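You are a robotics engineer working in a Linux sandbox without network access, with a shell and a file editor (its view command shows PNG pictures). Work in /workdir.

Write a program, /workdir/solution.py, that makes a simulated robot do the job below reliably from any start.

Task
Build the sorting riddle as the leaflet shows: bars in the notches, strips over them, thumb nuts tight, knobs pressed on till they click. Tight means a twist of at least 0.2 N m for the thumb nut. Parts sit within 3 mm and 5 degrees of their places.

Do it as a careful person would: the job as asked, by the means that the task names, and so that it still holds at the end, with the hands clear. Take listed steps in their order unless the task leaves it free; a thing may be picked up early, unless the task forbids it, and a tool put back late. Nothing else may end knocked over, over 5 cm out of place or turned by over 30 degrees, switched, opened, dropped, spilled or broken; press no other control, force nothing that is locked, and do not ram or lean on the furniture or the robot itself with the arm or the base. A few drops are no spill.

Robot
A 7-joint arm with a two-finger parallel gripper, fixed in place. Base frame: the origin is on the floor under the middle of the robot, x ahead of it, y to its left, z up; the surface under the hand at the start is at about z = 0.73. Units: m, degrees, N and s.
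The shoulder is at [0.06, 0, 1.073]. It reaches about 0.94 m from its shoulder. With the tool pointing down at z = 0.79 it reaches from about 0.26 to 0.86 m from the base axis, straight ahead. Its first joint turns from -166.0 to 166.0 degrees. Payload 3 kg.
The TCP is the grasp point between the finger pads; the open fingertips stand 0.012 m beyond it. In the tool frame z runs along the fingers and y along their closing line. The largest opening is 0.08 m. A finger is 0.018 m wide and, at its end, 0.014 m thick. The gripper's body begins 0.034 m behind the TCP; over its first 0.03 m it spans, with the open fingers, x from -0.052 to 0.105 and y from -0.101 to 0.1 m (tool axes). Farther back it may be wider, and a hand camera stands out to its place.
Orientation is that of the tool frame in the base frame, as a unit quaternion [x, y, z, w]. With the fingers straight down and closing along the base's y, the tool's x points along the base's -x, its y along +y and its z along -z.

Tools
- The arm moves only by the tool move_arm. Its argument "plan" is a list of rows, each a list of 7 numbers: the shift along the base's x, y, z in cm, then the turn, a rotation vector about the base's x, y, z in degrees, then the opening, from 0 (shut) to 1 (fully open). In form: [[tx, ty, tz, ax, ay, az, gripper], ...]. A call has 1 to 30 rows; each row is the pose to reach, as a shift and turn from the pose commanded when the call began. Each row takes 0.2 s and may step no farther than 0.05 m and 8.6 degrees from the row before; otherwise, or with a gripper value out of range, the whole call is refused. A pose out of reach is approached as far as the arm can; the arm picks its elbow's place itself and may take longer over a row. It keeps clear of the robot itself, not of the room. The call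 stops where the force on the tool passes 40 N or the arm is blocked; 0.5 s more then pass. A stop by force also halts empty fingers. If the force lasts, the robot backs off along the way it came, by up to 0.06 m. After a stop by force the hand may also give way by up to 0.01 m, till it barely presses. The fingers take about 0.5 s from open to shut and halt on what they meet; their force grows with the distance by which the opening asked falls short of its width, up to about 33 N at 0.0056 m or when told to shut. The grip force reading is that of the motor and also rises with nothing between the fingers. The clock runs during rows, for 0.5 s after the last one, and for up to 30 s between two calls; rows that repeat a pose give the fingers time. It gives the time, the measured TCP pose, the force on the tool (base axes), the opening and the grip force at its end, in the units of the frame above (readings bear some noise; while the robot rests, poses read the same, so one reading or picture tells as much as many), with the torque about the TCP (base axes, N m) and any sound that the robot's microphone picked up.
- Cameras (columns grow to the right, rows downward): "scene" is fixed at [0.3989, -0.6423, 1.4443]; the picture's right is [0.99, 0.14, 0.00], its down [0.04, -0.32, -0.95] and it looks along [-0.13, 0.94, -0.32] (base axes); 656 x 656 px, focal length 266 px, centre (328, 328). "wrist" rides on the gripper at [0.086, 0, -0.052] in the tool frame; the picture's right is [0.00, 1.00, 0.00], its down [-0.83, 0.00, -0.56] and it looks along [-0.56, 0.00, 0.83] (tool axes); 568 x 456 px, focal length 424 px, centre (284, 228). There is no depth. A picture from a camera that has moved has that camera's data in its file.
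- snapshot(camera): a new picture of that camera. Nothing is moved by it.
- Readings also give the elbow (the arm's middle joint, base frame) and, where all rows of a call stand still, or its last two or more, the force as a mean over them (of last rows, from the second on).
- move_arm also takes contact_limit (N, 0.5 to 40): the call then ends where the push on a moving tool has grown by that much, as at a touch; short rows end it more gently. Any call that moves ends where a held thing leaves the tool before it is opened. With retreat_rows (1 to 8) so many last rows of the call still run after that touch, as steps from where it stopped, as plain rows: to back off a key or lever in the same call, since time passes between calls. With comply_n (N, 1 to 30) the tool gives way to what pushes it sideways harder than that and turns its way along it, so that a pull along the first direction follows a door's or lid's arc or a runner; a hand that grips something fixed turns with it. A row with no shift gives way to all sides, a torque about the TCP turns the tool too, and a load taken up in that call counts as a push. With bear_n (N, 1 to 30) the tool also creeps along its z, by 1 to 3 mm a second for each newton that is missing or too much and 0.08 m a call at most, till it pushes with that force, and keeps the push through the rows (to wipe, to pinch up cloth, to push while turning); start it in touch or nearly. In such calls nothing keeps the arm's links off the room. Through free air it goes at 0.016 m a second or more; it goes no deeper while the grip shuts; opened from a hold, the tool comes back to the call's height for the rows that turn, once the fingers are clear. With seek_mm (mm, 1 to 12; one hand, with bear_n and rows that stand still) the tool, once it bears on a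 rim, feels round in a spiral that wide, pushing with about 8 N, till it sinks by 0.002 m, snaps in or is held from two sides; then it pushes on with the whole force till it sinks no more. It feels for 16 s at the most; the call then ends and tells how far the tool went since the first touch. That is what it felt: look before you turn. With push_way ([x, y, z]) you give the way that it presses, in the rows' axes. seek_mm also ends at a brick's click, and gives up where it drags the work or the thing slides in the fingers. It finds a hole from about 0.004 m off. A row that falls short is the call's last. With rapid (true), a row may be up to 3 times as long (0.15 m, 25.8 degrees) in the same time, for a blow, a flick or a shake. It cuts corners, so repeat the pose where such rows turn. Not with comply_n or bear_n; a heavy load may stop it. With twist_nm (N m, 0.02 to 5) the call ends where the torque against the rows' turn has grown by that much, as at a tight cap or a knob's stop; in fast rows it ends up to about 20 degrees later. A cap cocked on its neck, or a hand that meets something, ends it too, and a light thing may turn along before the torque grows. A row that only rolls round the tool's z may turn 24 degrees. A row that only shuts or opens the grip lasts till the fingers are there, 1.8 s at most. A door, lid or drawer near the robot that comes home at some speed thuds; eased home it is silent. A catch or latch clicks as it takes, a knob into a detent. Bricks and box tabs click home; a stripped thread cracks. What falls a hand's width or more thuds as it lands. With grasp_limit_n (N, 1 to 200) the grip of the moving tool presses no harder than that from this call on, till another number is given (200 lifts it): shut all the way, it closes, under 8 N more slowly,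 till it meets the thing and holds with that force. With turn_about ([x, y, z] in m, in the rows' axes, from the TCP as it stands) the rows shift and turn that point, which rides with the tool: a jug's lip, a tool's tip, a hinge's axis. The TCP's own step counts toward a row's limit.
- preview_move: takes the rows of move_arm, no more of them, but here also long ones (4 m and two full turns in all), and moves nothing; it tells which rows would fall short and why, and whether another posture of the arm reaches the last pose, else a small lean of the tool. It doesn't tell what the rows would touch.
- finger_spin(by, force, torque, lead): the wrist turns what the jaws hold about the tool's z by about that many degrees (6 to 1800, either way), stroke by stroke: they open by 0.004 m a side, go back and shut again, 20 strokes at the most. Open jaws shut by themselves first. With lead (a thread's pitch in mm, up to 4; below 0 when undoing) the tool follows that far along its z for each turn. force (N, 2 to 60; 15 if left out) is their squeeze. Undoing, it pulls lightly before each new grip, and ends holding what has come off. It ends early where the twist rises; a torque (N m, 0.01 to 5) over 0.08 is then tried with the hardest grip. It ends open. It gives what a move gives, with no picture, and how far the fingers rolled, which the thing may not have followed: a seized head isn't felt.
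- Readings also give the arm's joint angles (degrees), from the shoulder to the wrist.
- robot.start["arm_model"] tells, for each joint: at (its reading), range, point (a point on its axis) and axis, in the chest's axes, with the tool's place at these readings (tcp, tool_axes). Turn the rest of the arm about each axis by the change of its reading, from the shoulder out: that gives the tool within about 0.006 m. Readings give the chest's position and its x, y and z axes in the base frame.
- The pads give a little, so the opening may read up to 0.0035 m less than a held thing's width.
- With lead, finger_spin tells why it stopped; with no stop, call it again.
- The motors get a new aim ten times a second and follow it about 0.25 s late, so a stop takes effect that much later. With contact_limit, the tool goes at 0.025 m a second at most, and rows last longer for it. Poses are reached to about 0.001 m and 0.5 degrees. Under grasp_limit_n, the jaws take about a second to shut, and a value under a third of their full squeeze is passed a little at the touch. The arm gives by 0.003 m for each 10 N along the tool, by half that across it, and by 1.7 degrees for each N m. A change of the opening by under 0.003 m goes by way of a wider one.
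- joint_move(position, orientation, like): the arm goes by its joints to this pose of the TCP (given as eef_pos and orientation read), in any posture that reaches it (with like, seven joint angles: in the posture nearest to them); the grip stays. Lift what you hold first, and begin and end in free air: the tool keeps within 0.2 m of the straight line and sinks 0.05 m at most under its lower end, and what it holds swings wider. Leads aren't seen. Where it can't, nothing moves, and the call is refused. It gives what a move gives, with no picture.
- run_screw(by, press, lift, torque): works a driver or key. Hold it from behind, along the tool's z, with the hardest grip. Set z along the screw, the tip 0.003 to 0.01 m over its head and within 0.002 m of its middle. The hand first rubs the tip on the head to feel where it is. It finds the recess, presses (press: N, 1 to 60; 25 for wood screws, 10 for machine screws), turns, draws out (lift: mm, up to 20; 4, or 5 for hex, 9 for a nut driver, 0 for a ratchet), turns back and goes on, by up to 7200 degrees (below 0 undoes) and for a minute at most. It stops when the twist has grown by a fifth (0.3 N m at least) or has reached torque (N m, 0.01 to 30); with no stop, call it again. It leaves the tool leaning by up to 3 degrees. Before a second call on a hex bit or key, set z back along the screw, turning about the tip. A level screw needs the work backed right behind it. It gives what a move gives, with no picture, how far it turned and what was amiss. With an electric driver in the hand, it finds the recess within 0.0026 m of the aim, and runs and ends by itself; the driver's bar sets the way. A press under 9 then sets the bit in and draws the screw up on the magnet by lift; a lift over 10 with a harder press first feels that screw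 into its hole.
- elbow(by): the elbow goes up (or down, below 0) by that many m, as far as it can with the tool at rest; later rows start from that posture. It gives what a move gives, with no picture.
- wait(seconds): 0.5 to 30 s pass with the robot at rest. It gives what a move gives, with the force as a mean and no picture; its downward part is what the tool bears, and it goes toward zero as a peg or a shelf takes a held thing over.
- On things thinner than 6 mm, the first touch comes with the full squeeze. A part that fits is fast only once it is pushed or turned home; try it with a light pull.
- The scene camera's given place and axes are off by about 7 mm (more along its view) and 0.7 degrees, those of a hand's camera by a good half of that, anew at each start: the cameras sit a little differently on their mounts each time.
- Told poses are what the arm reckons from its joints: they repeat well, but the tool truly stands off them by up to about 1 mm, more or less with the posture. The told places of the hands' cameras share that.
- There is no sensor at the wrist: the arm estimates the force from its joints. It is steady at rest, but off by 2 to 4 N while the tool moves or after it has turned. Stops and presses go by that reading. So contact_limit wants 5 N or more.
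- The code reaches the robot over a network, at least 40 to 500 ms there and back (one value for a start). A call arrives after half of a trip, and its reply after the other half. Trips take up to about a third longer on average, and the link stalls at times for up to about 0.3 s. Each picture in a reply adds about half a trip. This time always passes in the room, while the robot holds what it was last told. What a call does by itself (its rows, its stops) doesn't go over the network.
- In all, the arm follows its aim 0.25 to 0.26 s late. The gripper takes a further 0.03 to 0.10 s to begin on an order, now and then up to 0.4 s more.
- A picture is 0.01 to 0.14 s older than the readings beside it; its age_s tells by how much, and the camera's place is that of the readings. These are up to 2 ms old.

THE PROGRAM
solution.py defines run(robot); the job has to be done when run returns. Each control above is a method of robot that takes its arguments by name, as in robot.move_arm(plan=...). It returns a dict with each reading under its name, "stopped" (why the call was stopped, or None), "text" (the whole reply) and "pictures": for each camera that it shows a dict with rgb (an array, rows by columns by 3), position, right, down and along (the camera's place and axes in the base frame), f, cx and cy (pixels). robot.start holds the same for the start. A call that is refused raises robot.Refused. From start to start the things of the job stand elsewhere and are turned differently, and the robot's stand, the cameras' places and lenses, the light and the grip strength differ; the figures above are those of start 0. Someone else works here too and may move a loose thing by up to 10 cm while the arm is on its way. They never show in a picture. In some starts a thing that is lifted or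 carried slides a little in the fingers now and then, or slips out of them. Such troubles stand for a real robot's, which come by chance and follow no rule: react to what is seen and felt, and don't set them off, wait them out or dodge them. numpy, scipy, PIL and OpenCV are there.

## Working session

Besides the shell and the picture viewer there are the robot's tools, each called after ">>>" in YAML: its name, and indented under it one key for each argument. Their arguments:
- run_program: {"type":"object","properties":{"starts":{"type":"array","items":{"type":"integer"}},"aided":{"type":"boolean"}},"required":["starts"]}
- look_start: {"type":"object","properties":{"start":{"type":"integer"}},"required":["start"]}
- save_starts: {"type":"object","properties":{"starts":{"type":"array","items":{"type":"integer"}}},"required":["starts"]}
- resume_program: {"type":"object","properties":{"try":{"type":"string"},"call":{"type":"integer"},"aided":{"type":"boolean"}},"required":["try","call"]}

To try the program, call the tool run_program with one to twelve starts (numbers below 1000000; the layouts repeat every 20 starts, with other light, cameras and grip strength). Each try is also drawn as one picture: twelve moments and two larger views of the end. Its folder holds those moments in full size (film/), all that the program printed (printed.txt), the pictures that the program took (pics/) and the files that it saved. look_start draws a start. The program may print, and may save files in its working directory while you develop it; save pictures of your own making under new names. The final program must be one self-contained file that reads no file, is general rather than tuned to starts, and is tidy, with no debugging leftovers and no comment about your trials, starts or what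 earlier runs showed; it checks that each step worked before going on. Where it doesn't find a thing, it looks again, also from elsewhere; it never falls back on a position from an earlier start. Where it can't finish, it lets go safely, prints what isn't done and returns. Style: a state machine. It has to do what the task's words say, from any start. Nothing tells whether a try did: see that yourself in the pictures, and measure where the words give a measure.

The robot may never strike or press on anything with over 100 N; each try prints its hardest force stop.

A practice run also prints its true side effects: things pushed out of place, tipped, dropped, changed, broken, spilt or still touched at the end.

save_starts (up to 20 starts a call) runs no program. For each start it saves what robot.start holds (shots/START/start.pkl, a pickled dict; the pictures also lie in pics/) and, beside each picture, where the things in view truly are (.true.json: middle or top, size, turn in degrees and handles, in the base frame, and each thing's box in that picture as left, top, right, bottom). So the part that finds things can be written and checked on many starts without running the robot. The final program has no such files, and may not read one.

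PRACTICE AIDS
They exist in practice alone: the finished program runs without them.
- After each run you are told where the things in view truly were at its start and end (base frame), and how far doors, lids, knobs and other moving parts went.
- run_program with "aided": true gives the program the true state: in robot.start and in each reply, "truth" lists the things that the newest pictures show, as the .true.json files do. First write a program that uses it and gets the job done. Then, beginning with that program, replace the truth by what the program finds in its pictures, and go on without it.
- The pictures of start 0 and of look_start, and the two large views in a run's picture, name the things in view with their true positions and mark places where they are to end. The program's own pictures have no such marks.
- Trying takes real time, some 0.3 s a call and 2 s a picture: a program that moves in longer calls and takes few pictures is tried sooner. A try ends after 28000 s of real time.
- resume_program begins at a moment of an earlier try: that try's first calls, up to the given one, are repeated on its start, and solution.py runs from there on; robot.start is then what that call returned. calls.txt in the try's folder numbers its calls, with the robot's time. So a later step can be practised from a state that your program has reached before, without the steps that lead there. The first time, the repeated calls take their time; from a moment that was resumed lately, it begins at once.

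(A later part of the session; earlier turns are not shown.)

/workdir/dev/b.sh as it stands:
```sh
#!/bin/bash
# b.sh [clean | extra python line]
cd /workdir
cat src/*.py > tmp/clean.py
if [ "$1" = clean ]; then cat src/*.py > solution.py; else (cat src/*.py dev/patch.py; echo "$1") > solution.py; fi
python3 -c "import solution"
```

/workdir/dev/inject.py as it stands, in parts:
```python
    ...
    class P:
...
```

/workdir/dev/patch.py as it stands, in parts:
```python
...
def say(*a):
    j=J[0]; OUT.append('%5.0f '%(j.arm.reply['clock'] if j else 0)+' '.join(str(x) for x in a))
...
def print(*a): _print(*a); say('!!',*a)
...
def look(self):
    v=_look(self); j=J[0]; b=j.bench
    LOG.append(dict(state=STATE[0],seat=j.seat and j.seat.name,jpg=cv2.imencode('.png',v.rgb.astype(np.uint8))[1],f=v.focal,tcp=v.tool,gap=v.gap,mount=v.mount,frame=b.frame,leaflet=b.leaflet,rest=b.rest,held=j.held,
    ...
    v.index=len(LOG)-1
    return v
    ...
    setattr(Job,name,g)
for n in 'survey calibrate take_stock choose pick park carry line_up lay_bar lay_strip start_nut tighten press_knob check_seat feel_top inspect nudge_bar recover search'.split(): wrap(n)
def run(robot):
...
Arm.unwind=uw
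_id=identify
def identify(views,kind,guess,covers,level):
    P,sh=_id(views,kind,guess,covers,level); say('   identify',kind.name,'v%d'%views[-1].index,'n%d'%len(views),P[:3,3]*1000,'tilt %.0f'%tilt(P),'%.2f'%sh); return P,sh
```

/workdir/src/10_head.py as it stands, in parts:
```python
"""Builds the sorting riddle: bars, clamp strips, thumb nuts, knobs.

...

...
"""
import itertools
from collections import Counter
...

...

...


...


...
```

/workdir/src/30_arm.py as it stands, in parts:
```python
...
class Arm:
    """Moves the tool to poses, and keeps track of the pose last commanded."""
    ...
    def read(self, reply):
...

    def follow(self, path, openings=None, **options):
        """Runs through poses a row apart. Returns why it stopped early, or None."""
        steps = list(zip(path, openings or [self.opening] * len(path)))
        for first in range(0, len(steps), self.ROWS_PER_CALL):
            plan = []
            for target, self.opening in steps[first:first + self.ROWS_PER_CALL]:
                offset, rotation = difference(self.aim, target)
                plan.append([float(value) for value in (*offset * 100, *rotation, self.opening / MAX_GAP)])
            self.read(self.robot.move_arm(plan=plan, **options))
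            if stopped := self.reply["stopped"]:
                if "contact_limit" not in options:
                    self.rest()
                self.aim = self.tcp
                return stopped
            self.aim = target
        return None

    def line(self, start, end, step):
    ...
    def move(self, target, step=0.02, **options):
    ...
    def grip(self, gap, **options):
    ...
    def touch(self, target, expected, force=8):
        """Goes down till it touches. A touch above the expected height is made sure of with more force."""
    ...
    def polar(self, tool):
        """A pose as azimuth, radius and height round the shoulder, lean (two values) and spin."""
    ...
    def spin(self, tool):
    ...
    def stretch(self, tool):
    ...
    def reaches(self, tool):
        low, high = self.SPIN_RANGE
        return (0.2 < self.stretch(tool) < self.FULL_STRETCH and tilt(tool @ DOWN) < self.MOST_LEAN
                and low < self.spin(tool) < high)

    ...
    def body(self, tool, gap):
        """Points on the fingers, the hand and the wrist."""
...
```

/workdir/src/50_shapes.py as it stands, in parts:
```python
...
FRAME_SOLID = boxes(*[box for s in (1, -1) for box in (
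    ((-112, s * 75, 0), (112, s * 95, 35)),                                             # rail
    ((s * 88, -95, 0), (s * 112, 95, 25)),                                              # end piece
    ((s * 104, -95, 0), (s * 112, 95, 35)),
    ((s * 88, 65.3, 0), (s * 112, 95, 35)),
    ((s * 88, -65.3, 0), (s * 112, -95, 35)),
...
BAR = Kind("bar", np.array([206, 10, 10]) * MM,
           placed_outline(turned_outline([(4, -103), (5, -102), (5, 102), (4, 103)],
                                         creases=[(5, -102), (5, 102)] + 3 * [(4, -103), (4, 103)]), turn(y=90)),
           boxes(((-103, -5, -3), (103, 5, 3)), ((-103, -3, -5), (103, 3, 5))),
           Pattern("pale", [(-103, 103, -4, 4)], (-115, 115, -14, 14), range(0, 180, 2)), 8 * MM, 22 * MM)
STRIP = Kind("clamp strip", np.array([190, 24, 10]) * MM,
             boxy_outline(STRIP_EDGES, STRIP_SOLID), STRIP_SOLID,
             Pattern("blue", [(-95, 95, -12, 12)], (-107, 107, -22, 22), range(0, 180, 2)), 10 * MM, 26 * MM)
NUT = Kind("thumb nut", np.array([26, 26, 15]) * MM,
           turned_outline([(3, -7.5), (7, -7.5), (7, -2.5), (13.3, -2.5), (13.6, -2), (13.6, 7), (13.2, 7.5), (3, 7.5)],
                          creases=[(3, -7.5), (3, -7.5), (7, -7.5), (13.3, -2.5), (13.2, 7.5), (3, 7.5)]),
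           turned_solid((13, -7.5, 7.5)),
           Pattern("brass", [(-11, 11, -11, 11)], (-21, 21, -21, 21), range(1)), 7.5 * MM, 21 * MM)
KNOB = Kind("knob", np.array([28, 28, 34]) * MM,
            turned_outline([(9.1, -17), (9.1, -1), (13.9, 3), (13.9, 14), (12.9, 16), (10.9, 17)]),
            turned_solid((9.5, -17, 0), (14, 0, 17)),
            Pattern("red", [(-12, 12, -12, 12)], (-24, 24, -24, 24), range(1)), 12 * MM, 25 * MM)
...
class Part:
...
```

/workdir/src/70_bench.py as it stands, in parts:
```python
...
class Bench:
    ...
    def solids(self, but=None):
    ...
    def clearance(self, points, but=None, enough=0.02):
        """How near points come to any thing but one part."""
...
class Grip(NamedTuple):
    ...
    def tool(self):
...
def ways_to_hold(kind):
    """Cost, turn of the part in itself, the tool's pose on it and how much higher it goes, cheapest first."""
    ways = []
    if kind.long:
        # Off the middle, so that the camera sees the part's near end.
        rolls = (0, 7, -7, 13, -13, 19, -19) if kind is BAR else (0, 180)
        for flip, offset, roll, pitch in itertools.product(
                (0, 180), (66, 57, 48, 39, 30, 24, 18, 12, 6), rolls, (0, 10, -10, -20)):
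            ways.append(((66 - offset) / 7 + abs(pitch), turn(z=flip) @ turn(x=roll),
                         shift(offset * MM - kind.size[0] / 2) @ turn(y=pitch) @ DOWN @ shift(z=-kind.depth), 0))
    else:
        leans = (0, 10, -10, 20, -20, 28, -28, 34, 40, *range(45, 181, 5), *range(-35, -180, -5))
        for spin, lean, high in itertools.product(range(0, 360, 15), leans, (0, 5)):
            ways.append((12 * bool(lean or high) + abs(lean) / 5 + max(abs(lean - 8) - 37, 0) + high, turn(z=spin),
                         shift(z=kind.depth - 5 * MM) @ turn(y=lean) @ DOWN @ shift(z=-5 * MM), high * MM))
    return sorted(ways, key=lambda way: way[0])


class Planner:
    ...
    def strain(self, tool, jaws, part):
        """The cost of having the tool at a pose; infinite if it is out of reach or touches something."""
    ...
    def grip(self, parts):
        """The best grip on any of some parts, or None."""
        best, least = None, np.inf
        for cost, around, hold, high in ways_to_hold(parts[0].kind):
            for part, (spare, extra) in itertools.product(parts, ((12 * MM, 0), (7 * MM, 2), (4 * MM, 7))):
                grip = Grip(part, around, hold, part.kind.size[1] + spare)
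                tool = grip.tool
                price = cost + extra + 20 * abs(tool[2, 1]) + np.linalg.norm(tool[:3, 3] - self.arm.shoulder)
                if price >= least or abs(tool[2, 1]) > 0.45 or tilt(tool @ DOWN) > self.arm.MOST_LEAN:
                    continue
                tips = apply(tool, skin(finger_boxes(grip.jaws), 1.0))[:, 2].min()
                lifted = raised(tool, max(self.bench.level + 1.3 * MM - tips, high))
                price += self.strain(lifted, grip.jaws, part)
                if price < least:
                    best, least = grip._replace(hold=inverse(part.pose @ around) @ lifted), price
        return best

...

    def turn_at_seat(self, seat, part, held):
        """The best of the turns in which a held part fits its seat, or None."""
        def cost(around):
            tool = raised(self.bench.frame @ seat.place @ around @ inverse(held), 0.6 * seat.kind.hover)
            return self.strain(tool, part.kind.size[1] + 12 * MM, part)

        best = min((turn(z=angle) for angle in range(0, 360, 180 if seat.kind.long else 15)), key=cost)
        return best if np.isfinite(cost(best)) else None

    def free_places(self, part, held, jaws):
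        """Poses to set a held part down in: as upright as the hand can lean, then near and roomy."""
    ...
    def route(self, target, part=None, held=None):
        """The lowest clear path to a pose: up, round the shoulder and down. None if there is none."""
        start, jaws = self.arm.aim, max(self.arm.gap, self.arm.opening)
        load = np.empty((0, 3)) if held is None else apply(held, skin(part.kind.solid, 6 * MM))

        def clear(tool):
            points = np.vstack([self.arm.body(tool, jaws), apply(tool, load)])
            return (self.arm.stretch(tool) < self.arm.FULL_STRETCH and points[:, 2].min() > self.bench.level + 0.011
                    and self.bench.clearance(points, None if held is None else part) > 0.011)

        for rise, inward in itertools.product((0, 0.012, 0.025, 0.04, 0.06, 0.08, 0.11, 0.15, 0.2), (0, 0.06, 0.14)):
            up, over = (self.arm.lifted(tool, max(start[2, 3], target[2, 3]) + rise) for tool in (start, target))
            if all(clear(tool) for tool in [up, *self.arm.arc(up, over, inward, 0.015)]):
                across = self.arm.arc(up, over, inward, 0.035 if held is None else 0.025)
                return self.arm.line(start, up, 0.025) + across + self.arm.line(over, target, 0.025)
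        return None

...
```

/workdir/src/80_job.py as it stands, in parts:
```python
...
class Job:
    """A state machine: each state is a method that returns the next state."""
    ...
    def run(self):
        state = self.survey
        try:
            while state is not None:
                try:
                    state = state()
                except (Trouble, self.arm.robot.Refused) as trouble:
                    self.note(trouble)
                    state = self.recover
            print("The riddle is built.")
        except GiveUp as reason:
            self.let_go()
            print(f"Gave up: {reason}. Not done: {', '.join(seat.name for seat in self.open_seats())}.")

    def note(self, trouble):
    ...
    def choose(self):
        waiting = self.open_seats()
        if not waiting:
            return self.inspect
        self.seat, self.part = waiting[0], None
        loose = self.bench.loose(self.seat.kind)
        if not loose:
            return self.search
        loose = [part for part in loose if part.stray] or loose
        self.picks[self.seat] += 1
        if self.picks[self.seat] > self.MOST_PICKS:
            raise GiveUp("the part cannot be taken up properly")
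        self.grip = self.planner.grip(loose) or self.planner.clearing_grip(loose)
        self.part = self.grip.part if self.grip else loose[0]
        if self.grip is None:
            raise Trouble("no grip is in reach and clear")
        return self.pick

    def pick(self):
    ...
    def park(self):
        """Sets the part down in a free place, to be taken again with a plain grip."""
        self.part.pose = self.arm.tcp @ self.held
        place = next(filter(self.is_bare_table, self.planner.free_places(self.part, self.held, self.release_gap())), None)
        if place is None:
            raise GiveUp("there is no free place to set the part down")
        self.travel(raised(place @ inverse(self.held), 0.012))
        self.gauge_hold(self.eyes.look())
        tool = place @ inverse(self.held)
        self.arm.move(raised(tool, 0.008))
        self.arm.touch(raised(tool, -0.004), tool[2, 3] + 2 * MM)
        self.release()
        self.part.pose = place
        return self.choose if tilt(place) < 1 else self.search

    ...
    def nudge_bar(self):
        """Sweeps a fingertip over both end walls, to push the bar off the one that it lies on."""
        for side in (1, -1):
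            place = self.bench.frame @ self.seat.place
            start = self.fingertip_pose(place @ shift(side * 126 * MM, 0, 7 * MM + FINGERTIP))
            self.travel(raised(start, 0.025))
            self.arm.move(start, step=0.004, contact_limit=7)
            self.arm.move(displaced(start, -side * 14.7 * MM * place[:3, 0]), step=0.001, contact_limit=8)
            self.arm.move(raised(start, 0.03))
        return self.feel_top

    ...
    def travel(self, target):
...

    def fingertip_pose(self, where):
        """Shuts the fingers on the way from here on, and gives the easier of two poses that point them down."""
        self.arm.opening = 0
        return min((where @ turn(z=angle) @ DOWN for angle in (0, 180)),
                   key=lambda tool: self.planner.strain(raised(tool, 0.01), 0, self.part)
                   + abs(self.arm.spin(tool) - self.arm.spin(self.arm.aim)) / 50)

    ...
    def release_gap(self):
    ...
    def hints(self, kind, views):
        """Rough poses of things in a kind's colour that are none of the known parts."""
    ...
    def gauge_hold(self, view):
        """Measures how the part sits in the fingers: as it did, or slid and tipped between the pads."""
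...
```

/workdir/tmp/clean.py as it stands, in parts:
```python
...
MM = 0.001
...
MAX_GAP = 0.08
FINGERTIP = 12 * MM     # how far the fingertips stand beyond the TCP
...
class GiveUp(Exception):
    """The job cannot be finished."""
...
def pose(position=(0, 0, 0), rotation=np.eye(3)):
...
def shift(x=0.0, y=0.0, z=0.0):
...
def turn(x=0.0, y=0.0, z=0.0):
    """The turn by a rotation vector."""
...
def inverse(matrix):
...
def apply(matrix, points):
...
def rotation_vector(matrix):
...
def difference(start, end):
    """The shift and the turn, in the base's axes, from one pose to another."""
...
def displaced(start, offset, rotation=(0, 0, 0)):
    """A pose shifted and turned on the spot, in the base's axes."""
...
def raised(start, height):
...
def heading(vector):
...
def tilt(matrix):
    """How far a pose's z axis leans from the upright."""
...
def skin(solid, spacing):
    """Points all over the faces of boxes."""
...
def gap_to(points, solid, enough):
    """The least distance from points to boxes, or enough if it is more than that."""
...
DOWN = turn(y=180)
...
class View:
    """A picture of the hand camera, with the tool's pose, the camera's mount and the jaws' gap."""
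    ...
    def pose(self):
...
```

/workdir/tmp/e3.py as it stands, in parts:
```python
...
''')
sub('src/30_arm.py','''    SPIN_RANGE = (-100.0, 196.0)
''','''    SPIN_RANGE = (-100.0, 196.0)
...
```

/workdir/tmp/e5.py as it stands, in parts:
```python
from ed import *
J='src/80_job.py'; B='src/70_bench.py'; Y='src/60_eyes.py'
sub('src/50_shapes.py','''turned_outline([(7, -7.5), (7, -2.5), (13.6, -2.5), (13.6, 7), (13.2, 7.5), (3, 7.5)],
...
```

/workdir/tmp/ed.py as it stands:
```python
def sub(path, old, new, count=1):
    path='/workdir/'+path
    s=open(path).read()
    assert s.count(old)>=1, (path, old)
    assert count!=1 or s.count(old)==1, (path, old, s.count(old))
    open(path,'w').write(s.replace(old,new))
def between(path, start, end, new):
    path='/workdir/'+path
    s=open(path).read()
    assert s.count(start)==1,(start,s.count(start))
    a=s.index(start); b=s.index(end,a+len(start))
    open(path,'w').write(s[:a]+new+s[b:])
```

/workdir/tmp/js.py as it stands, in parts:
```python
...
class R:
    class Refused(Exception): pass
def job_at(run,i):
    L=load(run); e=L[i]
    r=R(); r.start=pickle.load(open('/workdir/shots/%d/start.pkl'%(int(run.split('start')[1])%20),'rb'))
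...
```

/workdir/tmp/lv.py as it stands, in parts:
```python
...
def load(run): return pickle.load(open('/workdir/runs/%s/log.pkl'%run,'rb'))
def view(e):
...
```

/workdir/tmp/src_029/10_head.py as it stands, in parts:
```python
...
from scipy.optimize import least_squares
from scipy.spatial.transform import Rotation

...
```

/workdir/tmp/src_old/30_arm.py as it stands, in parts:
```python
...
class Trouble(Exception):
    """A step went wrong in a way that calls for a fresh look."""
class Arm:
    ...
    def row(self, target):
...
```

```bash
cd /workdir && awk '$1>=1160 && $1<=1206' runs/033_start42/trace.txt | cut -c1-260;  awk '$1>=790 && $1<=816' runs/033_start42/trace.txt | cut -c1-260; awk '$2>1175 && $2<1192' runs/033_start42/calls.txt; cd tmp; python3 - <<'E'
from js import *
j,L=job_at('033_start42',126)
for i in range(125,129): print(i,L[i]['state'],L[i]['joints'],L[i]['tcp'][:3,3]*1000,j.arm.polar(L[i]['tcp'])[3:])
E
```

```text
 1163    identify knob v125 n3 [592.5 327.8 774.1] tilt 80 0.91
 1163 !!  examine v125 tilt 80 in frame [-17.1  17.8  43.8] [('err', array([-0.5, -0.2, -0.9]), 'tilt', 80)]
 1163 pick knob 1 t1277
 1177    fit knob v126 n1 [-0.4 -0.1 -0.6] [-0. -0. -0.] 0.92
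 1181    held [ 1.9  0.  14.3] [-0.2 40.1 -0.2] gap 0.0259 40.2 polar [ 32.1 -18.8  35.8  35.8] stretch 0.690
 1181 park knob 1 t1286
 1187    stop r 20: the force on the tool passed its limit at 40 N (the readings are from after the stop [] [477.9  81.9 779. ] F [0.5 0.8 2.6] gap 0.0
 1188 !! knob 1: the part is not in the fingers
 1188 recover knob 1 t1293
 1191 search knob 1 t1295
 1206 !! unwind [-119.2, -13.9, 117.0] -> [2.7, 6.8, 1.4]
  792    identify thumb nut v84 n3 [644.3   9.4 741.5] tilt 90 0.90
  792 !!  examine v84 tilt 90 in frame [-280.7  203.7   11.1] [('err', array([ 0.3,  0.4, -1.5]), 'tilt', 90)]
  792 pick thumb nut 4 t899
  811    fit thumb nut v85 n1 [ 3.9 -0.3 -0.4] [ 0.1  0.  -0. ] 0.91
  814    stop r 5: touch [] [640.9  16.1 745.9] F [ 0.  -1.5  0.5] gap 0.0381
  814 !! thumb nut 4: the fingers met something on the way down
  814 recover thumb nut 4 t908
  816 search thumb nut 4 t909
663 1175.2 s move_arm
664 1176.0 s move_arm
665 1177.1 s wait
666 1177.3 s snapshot
667 1178.2 s move_arm
668 1180.0 s move_arm
669 1181.1 s move_arm
670 1187.1 s move_arm
671 1188.2 s wait
672 1189.0 s move_arm
673 1190.1 s move_arm
674 1191.1 s move_arm
125 search [-27.9, 53.0, 69.5, 108.1, -64.0, 55.0, -143.0] [610.8 342.5 914.4] [ -0.2 -10.  180.1]
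126 pick [18.4, 66.2, 33.7, 59.0, -40.7, 103.5, -16.6] [597.6 337.4 814.2] [-18.8  35.8  35.7]
127 search [-108.9, 25.9, 115.7, 147.2, -43.3, 53.1, -63.5] [483.4  30.9 964.6] [-9.9 -1.4 97.7]
128 search [9.6, -17.4, 2.6, 152.7, 0.8, 54.8, -1.0] [414.9  76.  965. ] [ 0.  10.3  0.4]
```

```bash
cd /workdir/tmp; python3 - <<'E'
from js import *
j,L=job_at('033_start42',126)
e=L[126]
part=[p for p,(k,P,s,m) in zip(j.bench.parts,e['parts']) if m][0]; j.part=part; j.seat=j.seats[13]
g=j.planner.grip([part]); print(j.arm.polar(g.tool), g.tool[:3,3]*1000)
j.arm.aim=j.arm.tcp=g.tool; j.held=inverse(g.hold); print(j.held[:3,3]*1000, rotation_vector(DOWN@j.held)); j.arm.gap=.026; j.arm.opening=0
part.pose=g.tool@j.held
place=next(filter(j.is_bare_table,j.planner.free_places(part,j.held,j.release_gap())))
t=raised(place@inverse(j.held),.012); print(place[:3,3]*1000,tilt(place),t[:3,3]*1000,j.arm.polar(t),j.arm.stretch(t))
for i,p in enumerate(j.planner.route(t,part,j.held)): print(i+1,p[:3,3]*1000,j.arm.polar(p)[3:],'%.3f'%j.arm.stretch(p),'low %.1f'%(j.arm.body(p,.026)[:,2].min()*1000-730),'%.1f'%(1000*j.bench.clearance(j.arm.body(p,.026),part,.1)))
E
```

```text
[ 32.1   0.6   0.8 -19.   35.7  35.7] [597.  336.9 784.1]
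[ 1.3 -0.4 14.2] [ 0. 40. -0.]
[442.5 117.8 747. ] 0.0 [448.2 112.1 770.7] [ 16.1   0.4   0.8  34.   21.1 121.9] 0.42313887666291783
1 [597.  336.9 804.1] [-19.   35.7  35.7] 0.687 low 56.8 16.1
2 [597.  336.9 824.1] [-19.   35.7  35.7] 0.686 low 76.8 34.1
3 [580.  319.1 824.1] [-17.2  35.2  38.8] 0.660 low 75.4 40.1
4 [562.8 301.7 824.1] [-15.3  34.7  41.8] 0.634 low 74.1 36.4
5 [545.7 284.9 824.1] [-13.4  34.1  44.9] 0.608 low 73.0 32.5
6 [528.8 268.7 824.1] [-11.5  33.6  48. ] 0.583 low 71.9 32.6
7 [512.3 253.3 824.1] [-9.6 33.1 51.1] 0.559 low 71.1 25.8
8 [496.4 238.7 824.1] [-7.7 32.6 54.2] 0.536 low 70.4 17.0
9 [481.2 224.9 824.1] [-5.8 32.1 57.2] 0.514 low 69.8 15.4
10 [466.8 212.1 824.1] [-3.9 31.5 60.3] 0.493 low 69.4 19.6
11 [453.5 200.2 824.1] [-2.  31.  63.4] 0.474 low 69.2 29.0
12 [441.3 189.2 824.1] [-0.1 30.5 66.5] 0.456 low 69.1 40.1
13 [430.4 179.2 824.1] [ 1.8 30.  69.6] 0.440 low 69.2 50.9
14 [420.8 170.2 824.1] [ 3.7 29.5 72.6] 0.425 low 69.4 61.3
15 [412.7 162.  824.1] [ 5.6 28.9 75.7] 0.413 low 69.9 70.5
16 [406.  154.8 824.1] [ 7.5 28.4 78.8] 0.402 low 69.9 79.0
17 [400.8 148.4 824.1] [ 9.3 27.9 81.9] 0.393 low 69.5 86.5
18 [397.1 142.8 824.1] [11.2 27.4 85. ] 0.386 low 69.3 92.6
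19 [394.9 138.  824.1] [13.1 26.9 88. ] 0.381 low 69.3 97.1
20 [394.2 133.8 824.1] [15.  26.3 91.1] 0.377 low 69.5 100.0
21 [395.  130.3 824.1] [16.9 25.8 94.2] 0.375 low 69.8 100.0
22 [397.1 127.2 824.1] [18.8 25.3 97.3] 0.375 low 70.2 100.0
23 [400.5 124.6 824.1] [ 20.7  24.8 100.3] 0.377 low 70.8 100.0
24 [405.  122.4 824.1] [ 22.6  24.3 103.4] 0.379 low 71.6 100.0
25 [410.5 120.4 824.1] [ 24.5  23.7 106.5] 0.383 low 72.5 96.9
26 [417.  118.7 824.1] [ 26.4  23.2 109.6] 0.388 low 73.6 93.2
27 [424.1 117.  824.1] [ 28.3  22.7 112.7] 0.393 low 72.8 89.6
28 [431.8 115.4 824.1] [ 30.2  22.2 115.7] 0.400 low 70.1 86.4
29 [439.9 113.8 824.1] [ 32.1  21.7 118.8] 0.406 low 67.9 84.0
30 [448.2 112.1 824.1] [ 34.   21.1 121.9] 0.413 low 66.2 82.4
31 [448.2 112.1 806.3] [ 34.   21.1 121.9] 0.416 low 48.4 74.2
32 [448.2 112.1 788.5] [ 34.   21.1 121.9] 0.419 low 30.6 69.6
33 [448.2 112.1 770.7] [ 34.   21.1 121.9] 0.423 low 12.8 68.8
```

```bash
cd /workdir/tmp && python3 - <<'E'
from ed import *
sub('src/30_arm.py','''    def follow(self, path, openings=None, **options):''','''    def row(self, target, opening):
        offset, rotation = difference(self.aim, target)
        return [float(value) for value in (*offset * 100, *rotation, opening / MAX_GAP)]

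    def can_follow(self, path):
        """Whether the robot expects to get through poses without falling short."""
        plan = [self.row(target, self.opening) for target in path[::-1 - len(path) // self.ROWS_PER_CALL]]
        return "would fall short" not in self.robot.preview_move(plan=plan[::-1])

    def follow(self, path, openings=None, **options):''')
sub('src/30_arm.py','''            plan = []
            for target, self.opening in steps[first:first + self.ROWS_PER_CALL]:
                offset, rotation = difference(self.aim, target)
                plan.append([float(value) for value in (*offset * 100, *rotation, self.opening / MAX_GAP)])
            self.read(self.robot.move_arm(plan=plan, **options))
''','''            batch = steps[first:first + self.ROWS_PER_CALL]
            self.read(self.robot.move_arm(plan=[self.row(*step) for step in batch], **options))
            target, self.opening = batch[-1]
''')
sub('src/30_arm.py','''        low, high = self.SPIN_RANGE
        return (0.2 < self.stretch(tool) < self.FULL_STRETCH and tilt(tool @ DOWN) < self.MOST_LEAN
                and low < self.spin(tool) < high)''','''        (low, high), lean = self.SPIN_RANGE, tilt(tool @ DOWN)
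        return (lean < self.MOST_LEAN and 0.2 + 0.0024 * lean < self.stretch(tool) < self.FULL_STRETCH
                and low < self.spin(tool) < high)''')
sub('src/70_bench.py','''                return self.arm.line(start, up, 0.025) + across + self.arm.line(over, target, 0.025)
''','''                path = self.arm.line(start, up, 0.025) + across + self.arm.line(over, target, 0.025)
                if self.arm.can_follow(path):
                    return path
''')
sub('src/70_bench.py','''    def turn_at_seat(self, seat, part, held):''','''    def shove(self, part):
        """The poses between which the shut fingers push a part to where it has most room, or None."""
        middle, outside = part.pose[:3, 3], skin(part.kind.solid, 5 * MM) @ part.pose[:3, :3].T
        core = middle + 0.7 * outside[outside[:, 2] > 0]
        best, least = None, np.inf
        for axes in (pose(middle) @ turn(z=angle) for angle in range(0, 360, 15)):
            way = axes[:3, 0]
            rooms = [self.bench.clearance(core + way * length, part, 0.03) for length in (0.01, 0.02, 0.035)]
            if min(rooms) == 0:
                continue
            for roll, behind, aside, high in itertools.product(range(0, 360, 90), (12, 18, 24), (0, 5, -5), (-4, 1, 4)):
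                start = (axes @ shift((outside @ way).min() - behind * MM, aside * MM, high * MM + FINGERTIP)
                         @ turn(z=roll) @ DOWN)
                cost = self.strain(start, 0, None) + (abs(aside) + high) / 2 - rooms[-1] / MM
                if cost < least:
                    path = self.arm.line(start, displaced(start, way * (behind + 26) * MM), 0.01)
                    cost += max(self.strain(tool, 0, part) for tool in path)
                    if cost < least:
                        best, least = (start, path[-1]), cost
        return best

    def turn_at_seat(self, seat, part, held):''')
sub('src/80_job.py','''        if self.grip is None:
            raise Trouble("no grip is in reach and clear")
        return self.pick
''','''        return self.pick if self.grip else self.shove

    def shove(self):
        """Pushes a part that no grip can get at away from its neighbours."""
        self.note("no grip is in reach and clear")
        if stroke := self.planner.shove(self.part):
            self.push(*stroke)
        return self.search
''')
between('src/80_job.py','''        place = next(filter(self.is_bare_table''','''        self.gauge_hold(self.eyes.look())''','''        places = filter(self.is_bare_table, self.planner.free_places(self.part, self.held, self.release_gap()))
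        for place in itertools.islice(places, 12):
            approach = raised(place @ inverse(self.held), 0.03)
            if self.planner.route(approach, self.part, self.held):
                break
        else:
            raise GiveUp("there is no free place to set the part down")
        self.travel(approach)
''')
sub('src/80_job.py','''        self.arm.move(raised(tool, 0.008))
        self.arm.touch(raised(tool, -0.004)''','''        self.arm.move(raised(tool, 0.012), step=0.01)
        self.arm.touch(raised(tool, -0.004)''')
sub('src/80_job.py','''            self.travel(raised(start, 0.025))
            self.arm.move(start, step=0.004, contact_limit=7)
            self.arm.move(displaced(start, -side * 14.7 * MM * place[:3, 0]), step=0.001, contact_limit=8)
            self.arm.move(raised(start, 0.03))
''','''            self.push(start, displaced(start, -side * 14.7 * MM * place[:3, 0]))
''')
sub('src/80_job.py','''    def fingertip_pose(self, where):''','''    def push(self, start, end):
        """Brings the shut fingertips down at one pose, and pushes gently towards another."""
        self.arm.opening = 0
        self.travel(raised(start, 0.03))
        self.arm.move(start, step=0.004, contact_limit=7)
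        self.arm.move(end, step=0.001, contact_limit=8)
        self.arm.move(raised(start, 0.03))

    def fingertip_pose(self, where):''')
sub('dev/patch.py',"inspect nudge_bar","inspect shove nudge_bar")
sub('dev/patch.py',"_id=identify\n","""def cf(self,path):
    plan=[self.row(target,self.opening) for target in path[::-1-len(path)//self.ROWS_PER_CALL]]
    r=self.robot.preview_move(plan=plan[::-1])
    if 'would fall short' in r: say('!! preview',len(plan),self.polar(path[-1])[[0,3,4,5]],'%.3f'%self.stretch(path[-1]),r['text'][17:150])
    return 'would fall short' not in r
Arm.can_follow=cf
_id=identify
""")
sub('tmp/js.py',"    class Refused(Exception): pass\n","    class Refused(Exception): pass\n    def preview_move(self,**k): return {}\n")
E
cd ..; dev/b.sh clean; ls dev; cd tmp; cat > sh.py <<'E'
from js import *
import time
for run,i,kind in (('033_start40',77,NUT),('033_start49',94,KNOB),('033_start51',152,KNOB),('033_start53',115,NUT)):
    j,L=job_at(run,i); views=[view(e) for e in L[i-2:i+1]]
    h=j.hints(kind,views)[0]; P,sh=identify(views,kind,h,j.bench.solids(),.73)
    p=Part(kind,P); j.bench.parts.append(p); t=time.time(); g=j.planner.grip([p]); t1=time.time(); s=j.planner.shove(p)
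    F=inverse(j.bench.frame)
    print(run,apply(F,P[:3,3])*1000,g is None,'%.1f %.1f s'%(t1-t,time.time()-t1),s and [(F@x)[:3,3]*1000 for x in s],s and heading((F@s[0])[:,0]))
E
python3 sh.py
```

```text
b.sh
base.py
dbg.py
e1.py
e10.py
e2.py
e3.py
e4.py
e5.py
e6.py
e7.py
e8.py
e9.py
exp_twist.py
inject.py
patch.py
v0.py
033_start40 [-120.1  -46.1   26.3] True 5.1 9.8 s [array([-125.2,   -8.1,   42.3]), array([-125.1,  -58.1,   42.3])] -179.8544669914484
033_start49 [-73.4 -59.3  44.2] True 4.3 9.9 s [array([-73.2, -16.3,  52.2]), array([-73.4, -66.3,  52.2])] 179.81772832590363
033_start51 [-22.5  59.1  44.2] True 3.6 11.1 s [array([-45.5,  99. ,  52.2]), array([-20.6,  55.7,  52.2])] -150.03893551862168
033_start53 [-74.9 -54.   41. ] True 6.1 7.6 s [array([-70., -15.,  54.]), array([-69.9, -65. ,  54. ])] -179.83976204501212
```

```bash
cd /workdir/tmp && python3 - <<'E'
from ed import *
between('src/70_bench.py','''        middle, outside = part.pose[:3, 3], skin(part''','''            for roll, behind, aside, high''','''        middle, outside = part.pose[:3, 3], skin(part.kind.solid, 5 * MM) @ part.pose[:3, :3].T
        others = np.vstack([apply(where, skin(solid, 5 * MM)) for where, solid in self.bench.solids(but=part)])
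        walls = KDTree(others[others[:, 2] > middle[2] - 3 * MM, :2])
        best, least = None, np.inf
        for axes in (pose(middle) @ turn(z=angle) for angle in range(0, 360, 15)):
            way = axes[:3, 0]
            room = sum(min(walls.query((middle + outside / 2 + way * length)[:, :2])[0].min(), 0.03)
                       for length in (0.01, 0.02, 0.03))
''')
sub('src/70_bench.py','- rooms[-1] / MM','- room / MM')
sub('src/10_head.py','from scipy.spatial.transform','from scipy.spatial import KDTree\nfrom scipy.spatial.transform')
between('src/70_bench.py','''        for spin, lean, high in itertools.product(range(0, 360, 15), leans, (0, 5)):''','''    return sorted(ways''','''        for spin, lean, (high, deep) in itertools.product(range(0, 360, 15), leans, ((0, 0), (5, 0), (0, 6))):
            cost = 12 * bool(lean or high or deep) + abs(lean) / 5 + max(abs(lean - 8) - 37, 0) + high + 4 * deep
            ways.append((cost, turn(z=spin),
                         shift(z=kind.depth - (5 + deep) * MM) @ turn(y=lean) @ DOWN @ shift(z=-5 * MM), high * MM))
''')
sub('src/70_bench.py','''        for cost, around, hold, high in ways_to_hold(parts[0].kind):
''','''        for cost, around, hold, high in ways_to_hold(parts[0].kind):
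            if cost > least:
                break
''')
E
cd ..; dev/b.sh clean; cd tmp; sed -i 's/g is None,/g and (j.arm.polar(g.tool)[3:],g.hold[:3,3]*1000),/' sh.py; python3 sh.py
```

```text
033_start40 [-120.1  -46.1   26.3] None 7.6 35.4 s [array([-125.2,   -8.1,   42.3]), array([-125.1,  -58.1,   42.3])] -179.8544669914484
033_start49 [-73.4 -59.3  44.2] None 6.5 22.6 s [array([-104.2,  -50.9,   60.2]), array([-61.7, -62.4,  60.2])] -105.18227167409643
033_start51 [-22.5  59.1  44.2] None 8.5 15.0 s [array([15.4, 54.1, 52.2]), array([-34.6,  54.1,  52.2])] -90.03893551862167
033_start53 [-74.9 -54.   41. ] None 10.1 10.7 s [array([-69.8, -93. ,  54. ]), array([-69.9, -43. ,  54. ])] -179.83976204501212
```

```bash
cd /workdir/tmp && cat > sh2.py <<'E'
from js import *
run,i,kind=('033_start40',77,NUT)
j,L=job_at(run,i); views=[view(e) for e in L[i-2:i+1]]
h=j.hints(kind,views)[0]; P,sh=identify(views,kind,h,j.bench.solids(),.73)
p=Part(kind,P); j.bench.parts.append(p); F=inverse(j.bench.frame); print((F@P)[:3,2])
R=[]
for cost,around,hold,high in ways_to_hold(kind):
    t=raised(p.pose@around@hold,high)
    if abs(t[2,1])>.45 or tilt(t@DOWN)>50: continue
    b=j.arm.body(t,.026+.004); names=['frame','leaflet','rest']+[q.kind.name for q in j.bench.parts if q is not p]
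    c=[gap_to(apply(inverse(w),b),s,.02) for w,s in j.bench.solids(p)]
    R.append((min(c)*1000,names[np.argmin(c)],cost,j.arm.reaches(t),(F@t)[:3,3]*1000,(F@t)[:3,2]*100,j.arm.stretch(t)))
for r in sorted(R,key=lambda r:-r[0])[:8]: print(r)
E
python3 sh2.py
```

```text
[-1.  -0.1  0. ]
(np.float64(0.0), 'frame', 20.0, np.False_, array([-126.4,  -47. ,   29.5]), array([ 75.4,  11.8, -64.6]), np.float64(0.7207059153603015))
(np.float64(0.0), 'frame', 21.0, np.False_, array([-126. ,  -47.9,   29.7]), array([ 67.2,  29.4, -68. ]), np.float64(0.7479758550816988))
(np.float64(0.0), 'frame', 21.0, np.True_, array([-126.1,  -47. ,   29.9]), array([ 69.5,  11.3, -71. ]), np.float64(0.7101379884006552))
(np.float64(0.0), 'frame', 21.0, np.True_, array([-126.2,  -46.1,   29.8]), array([ 71.8,  -6.9, -69.3]), np.float64(0.6770631992471606))
(np.float64(0.0), 'frame', 25.0, np.False_, array([-126.4,  -47. ,   34.5]), array([ 75.4,  11.8, -64.6]), np.float64(0.7197425378528847))
(np.float64(0.0), 'frame', 26.0, np.False_, array([-126. ,  -47.9,   34.7]), array([ 67.2,  29.4, -68. ]), np.float64(0.747146836481024))
(np.float64(0.0), 'frame', 26.0, np.True_, array([-126.1,  -47. ,   34.9]), array([ 69.5,  11.3, -71. ]), np.float64(0.7092368193668243))
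(np.float64(0.0), 'frame', 26.0, np.True_, array([-126.2,  -46.1,   34.8]), array([ 71.8,  -6.9, -69.3]), np.float64(0.676026837428552))
```

```bash
cd /workdir/tmp && python3 - <<'E'
from ed import *
sub('src/70_bench.py','''        for spin, lean, (high, deep) in itertools.product(range(0, 360, 15), leans, ((0, 0), (5, 0), (0, 6))):
            cost = 12 * bool(lean or high or deep) + abs(lean) / 5 + max(abs(lean - 8) - 37, 0) + high + 4 * deep
''','''        for spin, lean, (high, deep) in itertools.product(range(0, 360, 15), leans, ((0, 0), (5, 0), (0, 6), (0, -4))):
            cost = 12 * bool(lean or high or deep) + abs(lean) / 5 + max(abs(lean - 8) - 37, 0) + high + 4 * abs(deep)
''')
between('src/70_bench.py','''            for roll, behind, aside, high''','''                if cost < least:
                    path''','''            rear, top = (outside @ way).min(), outside[:, 2].max()
            for roll, behind, aside, high in itertools.product(
                    range(0, 360, 90), (12, 18, 24), (0, 5, -5), (-4 * MM, top - 9 * MM, top - 5 * MM)):
                start = axes @ shift(rear - behind * MM, aside * MM, high + FINGERTIP) @ turn(z=roll) @ DOWN
                cost = abs(aside) / 2 + (high / 2 - room) / MM
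                cost += self.strain(start, 0, None) if cost < least else 0
''')
E
cd ..; dev/b.sh clean; cd tmp; python3 sh.py; sed -n '/def shove/,/return best/p' ../src/70_bench.py
```

```text
033_start40 [-120.1  -46.1   26.3] None 9.9 24.9 s [array([-125.2,   -8.1,   42.5]), array([-125.1,  -58.1,   42.5])] -179.8544669914484
033_start49 [-73.4 -59.3  44.2] None 5.7 6.6 s [array([-110. ,  -49.3,   65.3]), array([-61.7, -62.4,  65.3])] -105.18227167409643
033_start51 [-22.5  59.1  44.2] None 7.1 3.1 s [array([15.4, 54.1, 52.2]), array([-34.6,  54.1,  52.2])] -90.03893551862167
033_start53 [-74.9 -54.   41. ] None 13.0 5.1 s [array([-112. ,  -54.1,   61.4]), array([-62. , -54. ,  61.4])] -89.83976204501215
    def shove(self, part):
        """The poses between which the shut fingers push a part to where it has most room, or None."""
        middle, outside = part.pose[:3, 3], skin(part.kind.solid, 5 * MM) @ part.pose[:3, :3].T
        others = np.vstack([apply(where, skin(solid, 5 * MM)) for where, solid in self.bench.solids(but=part)])
        walls = KDTree(others[others[:, 2] > middle[2] - 3 * MM, :2])
        best, least = None, np.inf
        for axes in (pose(middle) @ turn(z=angle) for angle in range(0, 360, 15)):
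            way = axes[:3, 0]
            room = sum(min(walls.query((middle + outside / 2 + way * length)[:, :2])[0].min(), 0.03)
                       for length in (0.01, 0.02, 0.03))
            rear, top = (outside @ way).min(), outside[:, 2].max()
            for roll, behind, aside, high in itertools.product(
                    range(0, 360, 90), (12, 18, 24), (0, 5, -5), (-4 * MM, top - 9 * MM, top - 5 * MM)):
                start = axes @ shift(rear - behind * MM, aside * MM, high + FINGERTIP) @ turn(z=roll) @ DOWN
                cost = abs(aside) / 2 + (high / 2 - room) / MM
                cost += self.strain(start, 0, None) if cost < least else 0
                if cost < least:
                    path = self.arm.line(start, displaced(start, way * (behind + 26) * MM), 0.01)
                    cost += max(self.strain(tool, 0, part) for tool in path)
                    if cost < least:
                        best, least = (start, path[-1]), cost
        return best
```

```bash
cd /workdir/tmp && sed -i 's/c=\[gap_to/c=[gap_to/; s/R.append((min(c)\*1000/R.append((round(float(min(c)*1000),1)/' sh2.py && python3 sh2.py; python3 - <<'E'
from js import *
run,i,kind=('033_start40',77,NUT)
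j,L=job_at(run,i); views=[view(e) for e in L[i-2:i+1]]
h=j.hints(kind,views)[0]; P,sh=identify(views,kind,h,j.bench.solids(),.73)
p=Part(kind,P); F=inverse(j.bench.frame)
for cost,around,hold,high in ways_to_hold(kind):
    t=raised(p.pose@around@hold,high)
    if abs(t[2,1])<.14 and 8<tilt(t@DOWN)<14 and (F@t)[0,3]<-.126:
        b=apply(F,j.arm.body(t,.030)); d=np.array([gap_to(x[None],FRAME_SOLID,.02) for x in b]); print(cost,(F@t)[:3,3]*1000,(F@t)[:3,2]*100,b[d.argmin()]*1000,d.min()*1000)
E
```

```text
[-1.  -0.1  0. ]
(0.5, 'frame', 73.0, np.True_, array([-127.8,  -47.2,   31.2]), array([ 24.8,   6.5, -96.7]), np.float64(0.652850982029407))
(0.5, 'frame', 89.0, np.True_, array([-127.8,  -47.2,   31.2]), array([ 24.8,   6.5, -96.7]), np.float64(0.6528509820294071))
(0.1, 'frame', 67.0, np.True_, array([-128.2,  -47.3,   31. ]), array([ 33. ,   7.5, -94.1]), np.float64(0.6618782509846652))
(0.1, 'frame', 83.0, np.True_, array([-128.2,  -47.3,   31. ]), array([ 33. ,   7.5, -94.1]), np.float64(0.6618782509846652))
(0.0, 'frame', 20.0, np.False_, array([-126.4,  -47. ,   29.5]), array([ 75.4,  11.8, -64.6]), np.float64(0.7207059153603015))
(0.0, 'frame', 21.0, np.False_, array([-126. ,  -47.9,   29.7]), array([ 67.2,  29.4, -68. ]), np.float64(0.7479758550816988))
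(0.0, 'frame', 21.0, np.True_, array([-126.1,  -47. ,   29.9]), array([ 69.5,  11.3, -71. ]), np.float64(0.7101379884006552))
(0.0, 'frame', 21.0, np.True_, array([-126.2,  -46.1,   29.8]), array([ 71.8,  -6.9, -69.3]), np.float64(0.6770631992471606))
79.0 [-127.4  -47.2   31.3] [ 16.3   5.5 -98.5] [-112.9  -74.7   19.9] 0.9260745778671281
95.0 [-127.4  -47.2   31.3] [ 16.3   5.5 -98.5] [-112.9  -74.7   19.9] 0.9260745778671281
```

```bash
cd /workdir/tmp && python3 - <<'E'
from ed import *
between('src/70_bench.py','''        for spin, lean, (high, deep) in''','''    return sorted(ways''','''        for spin, lean, high in itertools.product(range(0, 360, 15), leans, (0, 5)):
            ways.append((12 * bool(lean or high) + abs(lean) / 5 + max(abs(lean - 8) - 37, 0) + high, turn(z=spin),
                         shift(z=kind.depth - 5 * MM) @ turn(y=lean) @ DOWN @ shift(z=-5 * MM), high * MM))
''')
sub('src/70_bench.py','(behind + 26)','(behind + 32)')
sub('src/80_job.py','''        state = self.survey
        try:''','''        state = self.survey
        try:''')
E
cat > ../dev/resume.py <<'E'
# ---- resume harness (dev only): RES=(run, picture index, seat name, frame xy of the lost part)
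def survey(self):
    run,i,seat,xy=RES
    L=pickle.load(open('/workdir/runs/%s/log.pkl'%run,'rb')); e=L[i]; b=self.bench
    K={k.name:k for k in (BAR,STRIP,NUT,KNOB)}; seats={s.name:s for s in self.seats}
    b.frame=e['frame']; b.leaflet=e['leaflet']; b.rest=e['rest']
    n=[k for k,x in enumerate(L) if x['state']=='pick'][0]; b.level=L[n]['frame'][2,3]
    b.parts=[Part(K[k],P,seats.get(s),tight=True,rise=max(P[2,3]-(b.frame@seats[s].place)[2,3],0) if s else 0) for k,P,s,_ in e['parts']]
    self.eyes.mount=e['mount']; self.eyes.table_colour=e['table']
    self.table_views=[View(dict(rgb=cv2.imdecode(x['jpg'],1),f=x['f'],cx=284,cy=228),x['tcp'],L[n]['mount'],x['gap']) for x in L[:n]]
    self.seat=seats[seat]; self.part=Part(self.seat.kind,b.frame@shift(xy[0]*MM,xy[1]*MM,.04))
    return self.search
Job.survey=survey
_init=Arm.__init__
def init(self,robot):
    if 'arm_model' not in robot.start: robot.start['arm_model']=dict(point=[[.06,0,0]])
    _init(self,robot)
Arm.__init__=init
E
cd ..; for a in "40 715" "49 889" "53 700" "51 1280"; do set -- $a; echo $1; grep "examine" runs/033_start$1/trace.txt | tail -8 | head -1 | cut -c1-70;  T=$(grep "examine" runs/033_start$1/trace.txt | tail -8 | head -1 | awk '{print $1}'); awk -v t=$T '$2>t-4 && $2<t+1 && $3=="s"' runs/033_start$1/calls.txt; done
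dev/b.sh "INJECT={}; NASTY=.5; QUICK=1; RES=('033_start40',77,'thumb nut 4',(-120,-46))
$(cat dev/inject.py dev/resume.py)"
```

```text
40
  715 !!  examine v77 tilt 90 in frame [-120.1  -46.1   26.3] [('err',
448 713.8 s move_arm
449 714.9 s wait
450 714.9 s snapshot
49
  889 !!  examine v94 tilt 74 in frame [-73.4 -59.2  44.1] [('err', ar
552 888.1 s move_arm
553 889.2 s wait
554 889.2 s snapshot
53
  774 !!  examine v80 tilt 33 in frame [-75.3 -54.1  41. ] [('err', ar
448 773.0 s move_arm
449 774.1 s wait
450 774.4 s snapshot
51
 1282 !!  examine v117 tilt 74 in frame [-22.3  59.2  44.2] [('err', a
652 1280.3 s move_arm
653 1281.6 s wait
654 1281.9 s snapshot
```

>>> resume_program:
  try: "033_start40"
  call: 450
  aided: true

```text
start 40: the program ran to its end; ended at 1046 s after 208 calls; force stops 0; side effects: none; picture: runs/034_start40/film.png
truly, at the start (base frame, m): aluminium bar middle [0.214, 0.517, 0.753], turned 45.0 degrees; aluminium bar middle [0.247, 0.527, 0.753], turned 45.0 degrees; aluminium bar middle [0.279, 0.536, 0.753], turned 45.0 degrees; aluminium bar middle [0.312, 0.545, 0.753], turned 45.0 degrees; aluminium bar middle [0.345, 0.555, 0.753], turned 45.0 degrees; aluminium bar middle [0.377, 0.564, 0.753], turned 45.0 degrees; aluminium bar middle [0.41, 0.573, 0.753], turned 45.0 degrees; clamp strip middle [0.797, 0.008, 0.735], turned 125.0 degrees; clamp strip middle [0.533, 0.135, 0.735], turned 48.0 degrees; thumb nut middle [0.772, 0.248, 0.737], turned -27.0 degrees; thumb nut middle [0.855, 0.142, 0.737], turned 79.0 degrees; thumb nut middle [0.884, 0.186, 0.737], turned 155.0 degrees; thumb nut middle [0.559, 0.041, 0.737], turned -70.0 degrees; red knob middle [0.691, 0.21, 0.747], turned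 -76.0 degrees; red knob middle [0.74, 0.319, 0.747], turned -119.0 degrees; bar rest middle [0.312, 0.545, 0.741], turned -74.0 degrees
truly, at the end (base frame, m): aluminium bar middle [0.572, 0.402, 0.761], turned -135.0 degrees; aluminium bar middle [0.516, 0.346, 0.76], turned -139.0 degrees; aluminium bar middle [0.529, 0.36, 0.761], turned 45.0 degrees; aluminium bar middle [0.586, 0.416, 0.761], turned 45.0 degrees; aluminium bar middle [0.558, 0.388, 0.761], turned -135.0 degrees; aluminium bar middle [0.544, 0.373, 0.761], turned 45.0 degrees; aluminium bar middle [0.6, 0.431, 0.761], turned 45.0 degrees; clamp strip middle [0.487, 0.459, 0.771], turned -135.0 degrees; clamp strip middle [0.628, 0.318, 0.771], turned -135.0 degrees; thumb nut middle [0.689, 0.377, 0.789], turned -30.0 degrees; thumb nut middle [0.547, 0.519, 0.789], turned -82.0 degrees; thumb nut middle [0.568, 0.257, 0.789], turned -10.0 degrees; thumb nut middle [0.427, 0.399, 0.789], turned 175.0 degrees; red knob middle [0.498, 0.328, 0.783], turned -61.0 degrees; red knob middle [0.618, 0.448, 0.783], turned -89.0 degrees; riddle frame middle [0.558, 0.388, 0.757], turned -45.0 degrees
thumb nut 4: no grip is in reach and clear
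thumb nut 4: no grip is in reach and clear
The riddle is built.
real 730 s
```

```bash
cd /workdir; python3 tmp/tr2.py 034 | grep -v "  id " | cut -c1-200; dev/b.sh "INJECT={}; NASTY=.5; QUICK=1; RES=('033_start49',94,'knob 2',(-73,-59))
$(cat dev/inject.py dev/resume.py)"
```

```text
== 034_start40
742  examine v4 tilt 90 -119.7 -46.3 26. err -0.3 0.8 -0.6 tilt 90
742 thumb nut 4: no grip is in reach and clear
800  examine v9 tilt 90 -120.1 -46. 26.6 err -0.3 0.4 -0.1 tilt 90
800 thumb nut 4: no grip is in reach and clear
877  examine v14 tilt 90 -120.3 -130.7 11.6 err -0.1 -0.1 -1.1 tilt 90
896   held lean [ 0.1 -65.2 -0.2] gap 0.0251 [ 29.9 28.3 -8.9 110. ] stretch 0.684
896   park
942  examine v21 tilt 0 -329.7 163.5 7.1 err 0.1 -0. 0.4 tilt 0
961   held lean [-0.2 0.1 -0.2] gap 0.027  [ 3.5 0. 0.3 113.4] stretch 0.542
1045 The riddle is built.
```

>>> resume_program:
  try: "033_start49"
  call: 554
  aided: true

```text
start 49: the program ran to its end; ended at 1345 s after 270 calls; force stops 0; side effects: none; picture: runs/035_start49/film.png
truly, at the start (base frame, m): aluminium bar middle [0.234, 0.566, 0.753], turned 0.0 degrees; aluminium bar middle [0.243, 0.599, 0.753], turned 0.0 degrees; aluminium bar middle [0.252, 0.632, 0.753], turned 0.0 degrees; aluminium bar middle [0.262, 0.664, 0.753], turned 0.0 degrees; aluminium bar middle [0.271, 0.697, 0.753], turned 0.0 degrees; aluminium bar middle [0.28, 0.73, 0.753], turned 0.0 degrees; aluminium bar middle [0.289, 0.763, 0.753], turned 0.0 degrees; clamp strip middle [0.557, 0.315, 0.735], turned -131.0 degrees; clamp strip middle [0.752, 0.061, 0.735], turned -143.0 degrees; thumb nut middle [0.436, 0.188, 0.737], turned 166.0 degrees; thumb nut middle [0.708, 0.346, 0.737], turned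 -62.0 degrees; thumb nut middle [0.682, 0.435, 0.737], turned 136.0 degrees; thumb nut middle [0.656, 0.474, 0.737], turned -119.0 degrees; red knob middle [0.704, 0.177, 0.747], turned -82.0 degrees; red knob middle [0.735, 0.274, 0.747], turned 93.0 degrees; riddle frame middle [0.486, 0.458, 0.757], turned -45.0 degrees
truly, at the end (base frame, m): aluminium bar middle [0.458, 0.43, 0.761], turned 45.0 degrees; aluminium bar middle [0.443, 0.416, 0.761], turned 45.0 degrees; aluminium bar middle [0.514, 0.487, 0.761], turned -135.0 degrees; aluminium bar middle [0.527, 0.502, 0.761], turned 45.0 degrees; aluminium bar middle [0.5, 0.473, 0.761], turned -135.0 degrees; aluminium bar middle [0.485, 0.459, 0.761], turned 45.0 degrees; aluminium bar middle [0.472, 0.444, 0.761], turned -135.0 degrees; clamp strip middle [0.557, 0.388, 0.771], turned 45.0 degrees; clamp strip middle [0.415, 0.529, 0.771], turned 45.0 degrees; thumb nut middle [0.355, 0.468, 0.789], turned 100.0 degrees; thumb nut middle [0.616, 0.449, 0.789], turned -150.0 degrees; thumb nut middle [0.497, 0.328, 0.789], turned 173.0 degrees; thumb nut middle [0.474, 0.589, 0.789], turned 90.0 degrees; red knob middle [0.426, 0.398, 0.783], turned -33.0 degrees; red knob middle [0.545, 0.519, 0.783], turned 81.0 degrees; riddle frame middle [0.486, 0.458, 0.757], turned -45.0 degrees
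knob 2: no grip is in reach and clear
knob 2: no grip is in reach and clear
knob 2: no grip is in reach and clear
knob 2: no grip is in reach and clear
knob 2: no grip is in reach and clear
The riddle is built.
real 898 s
```

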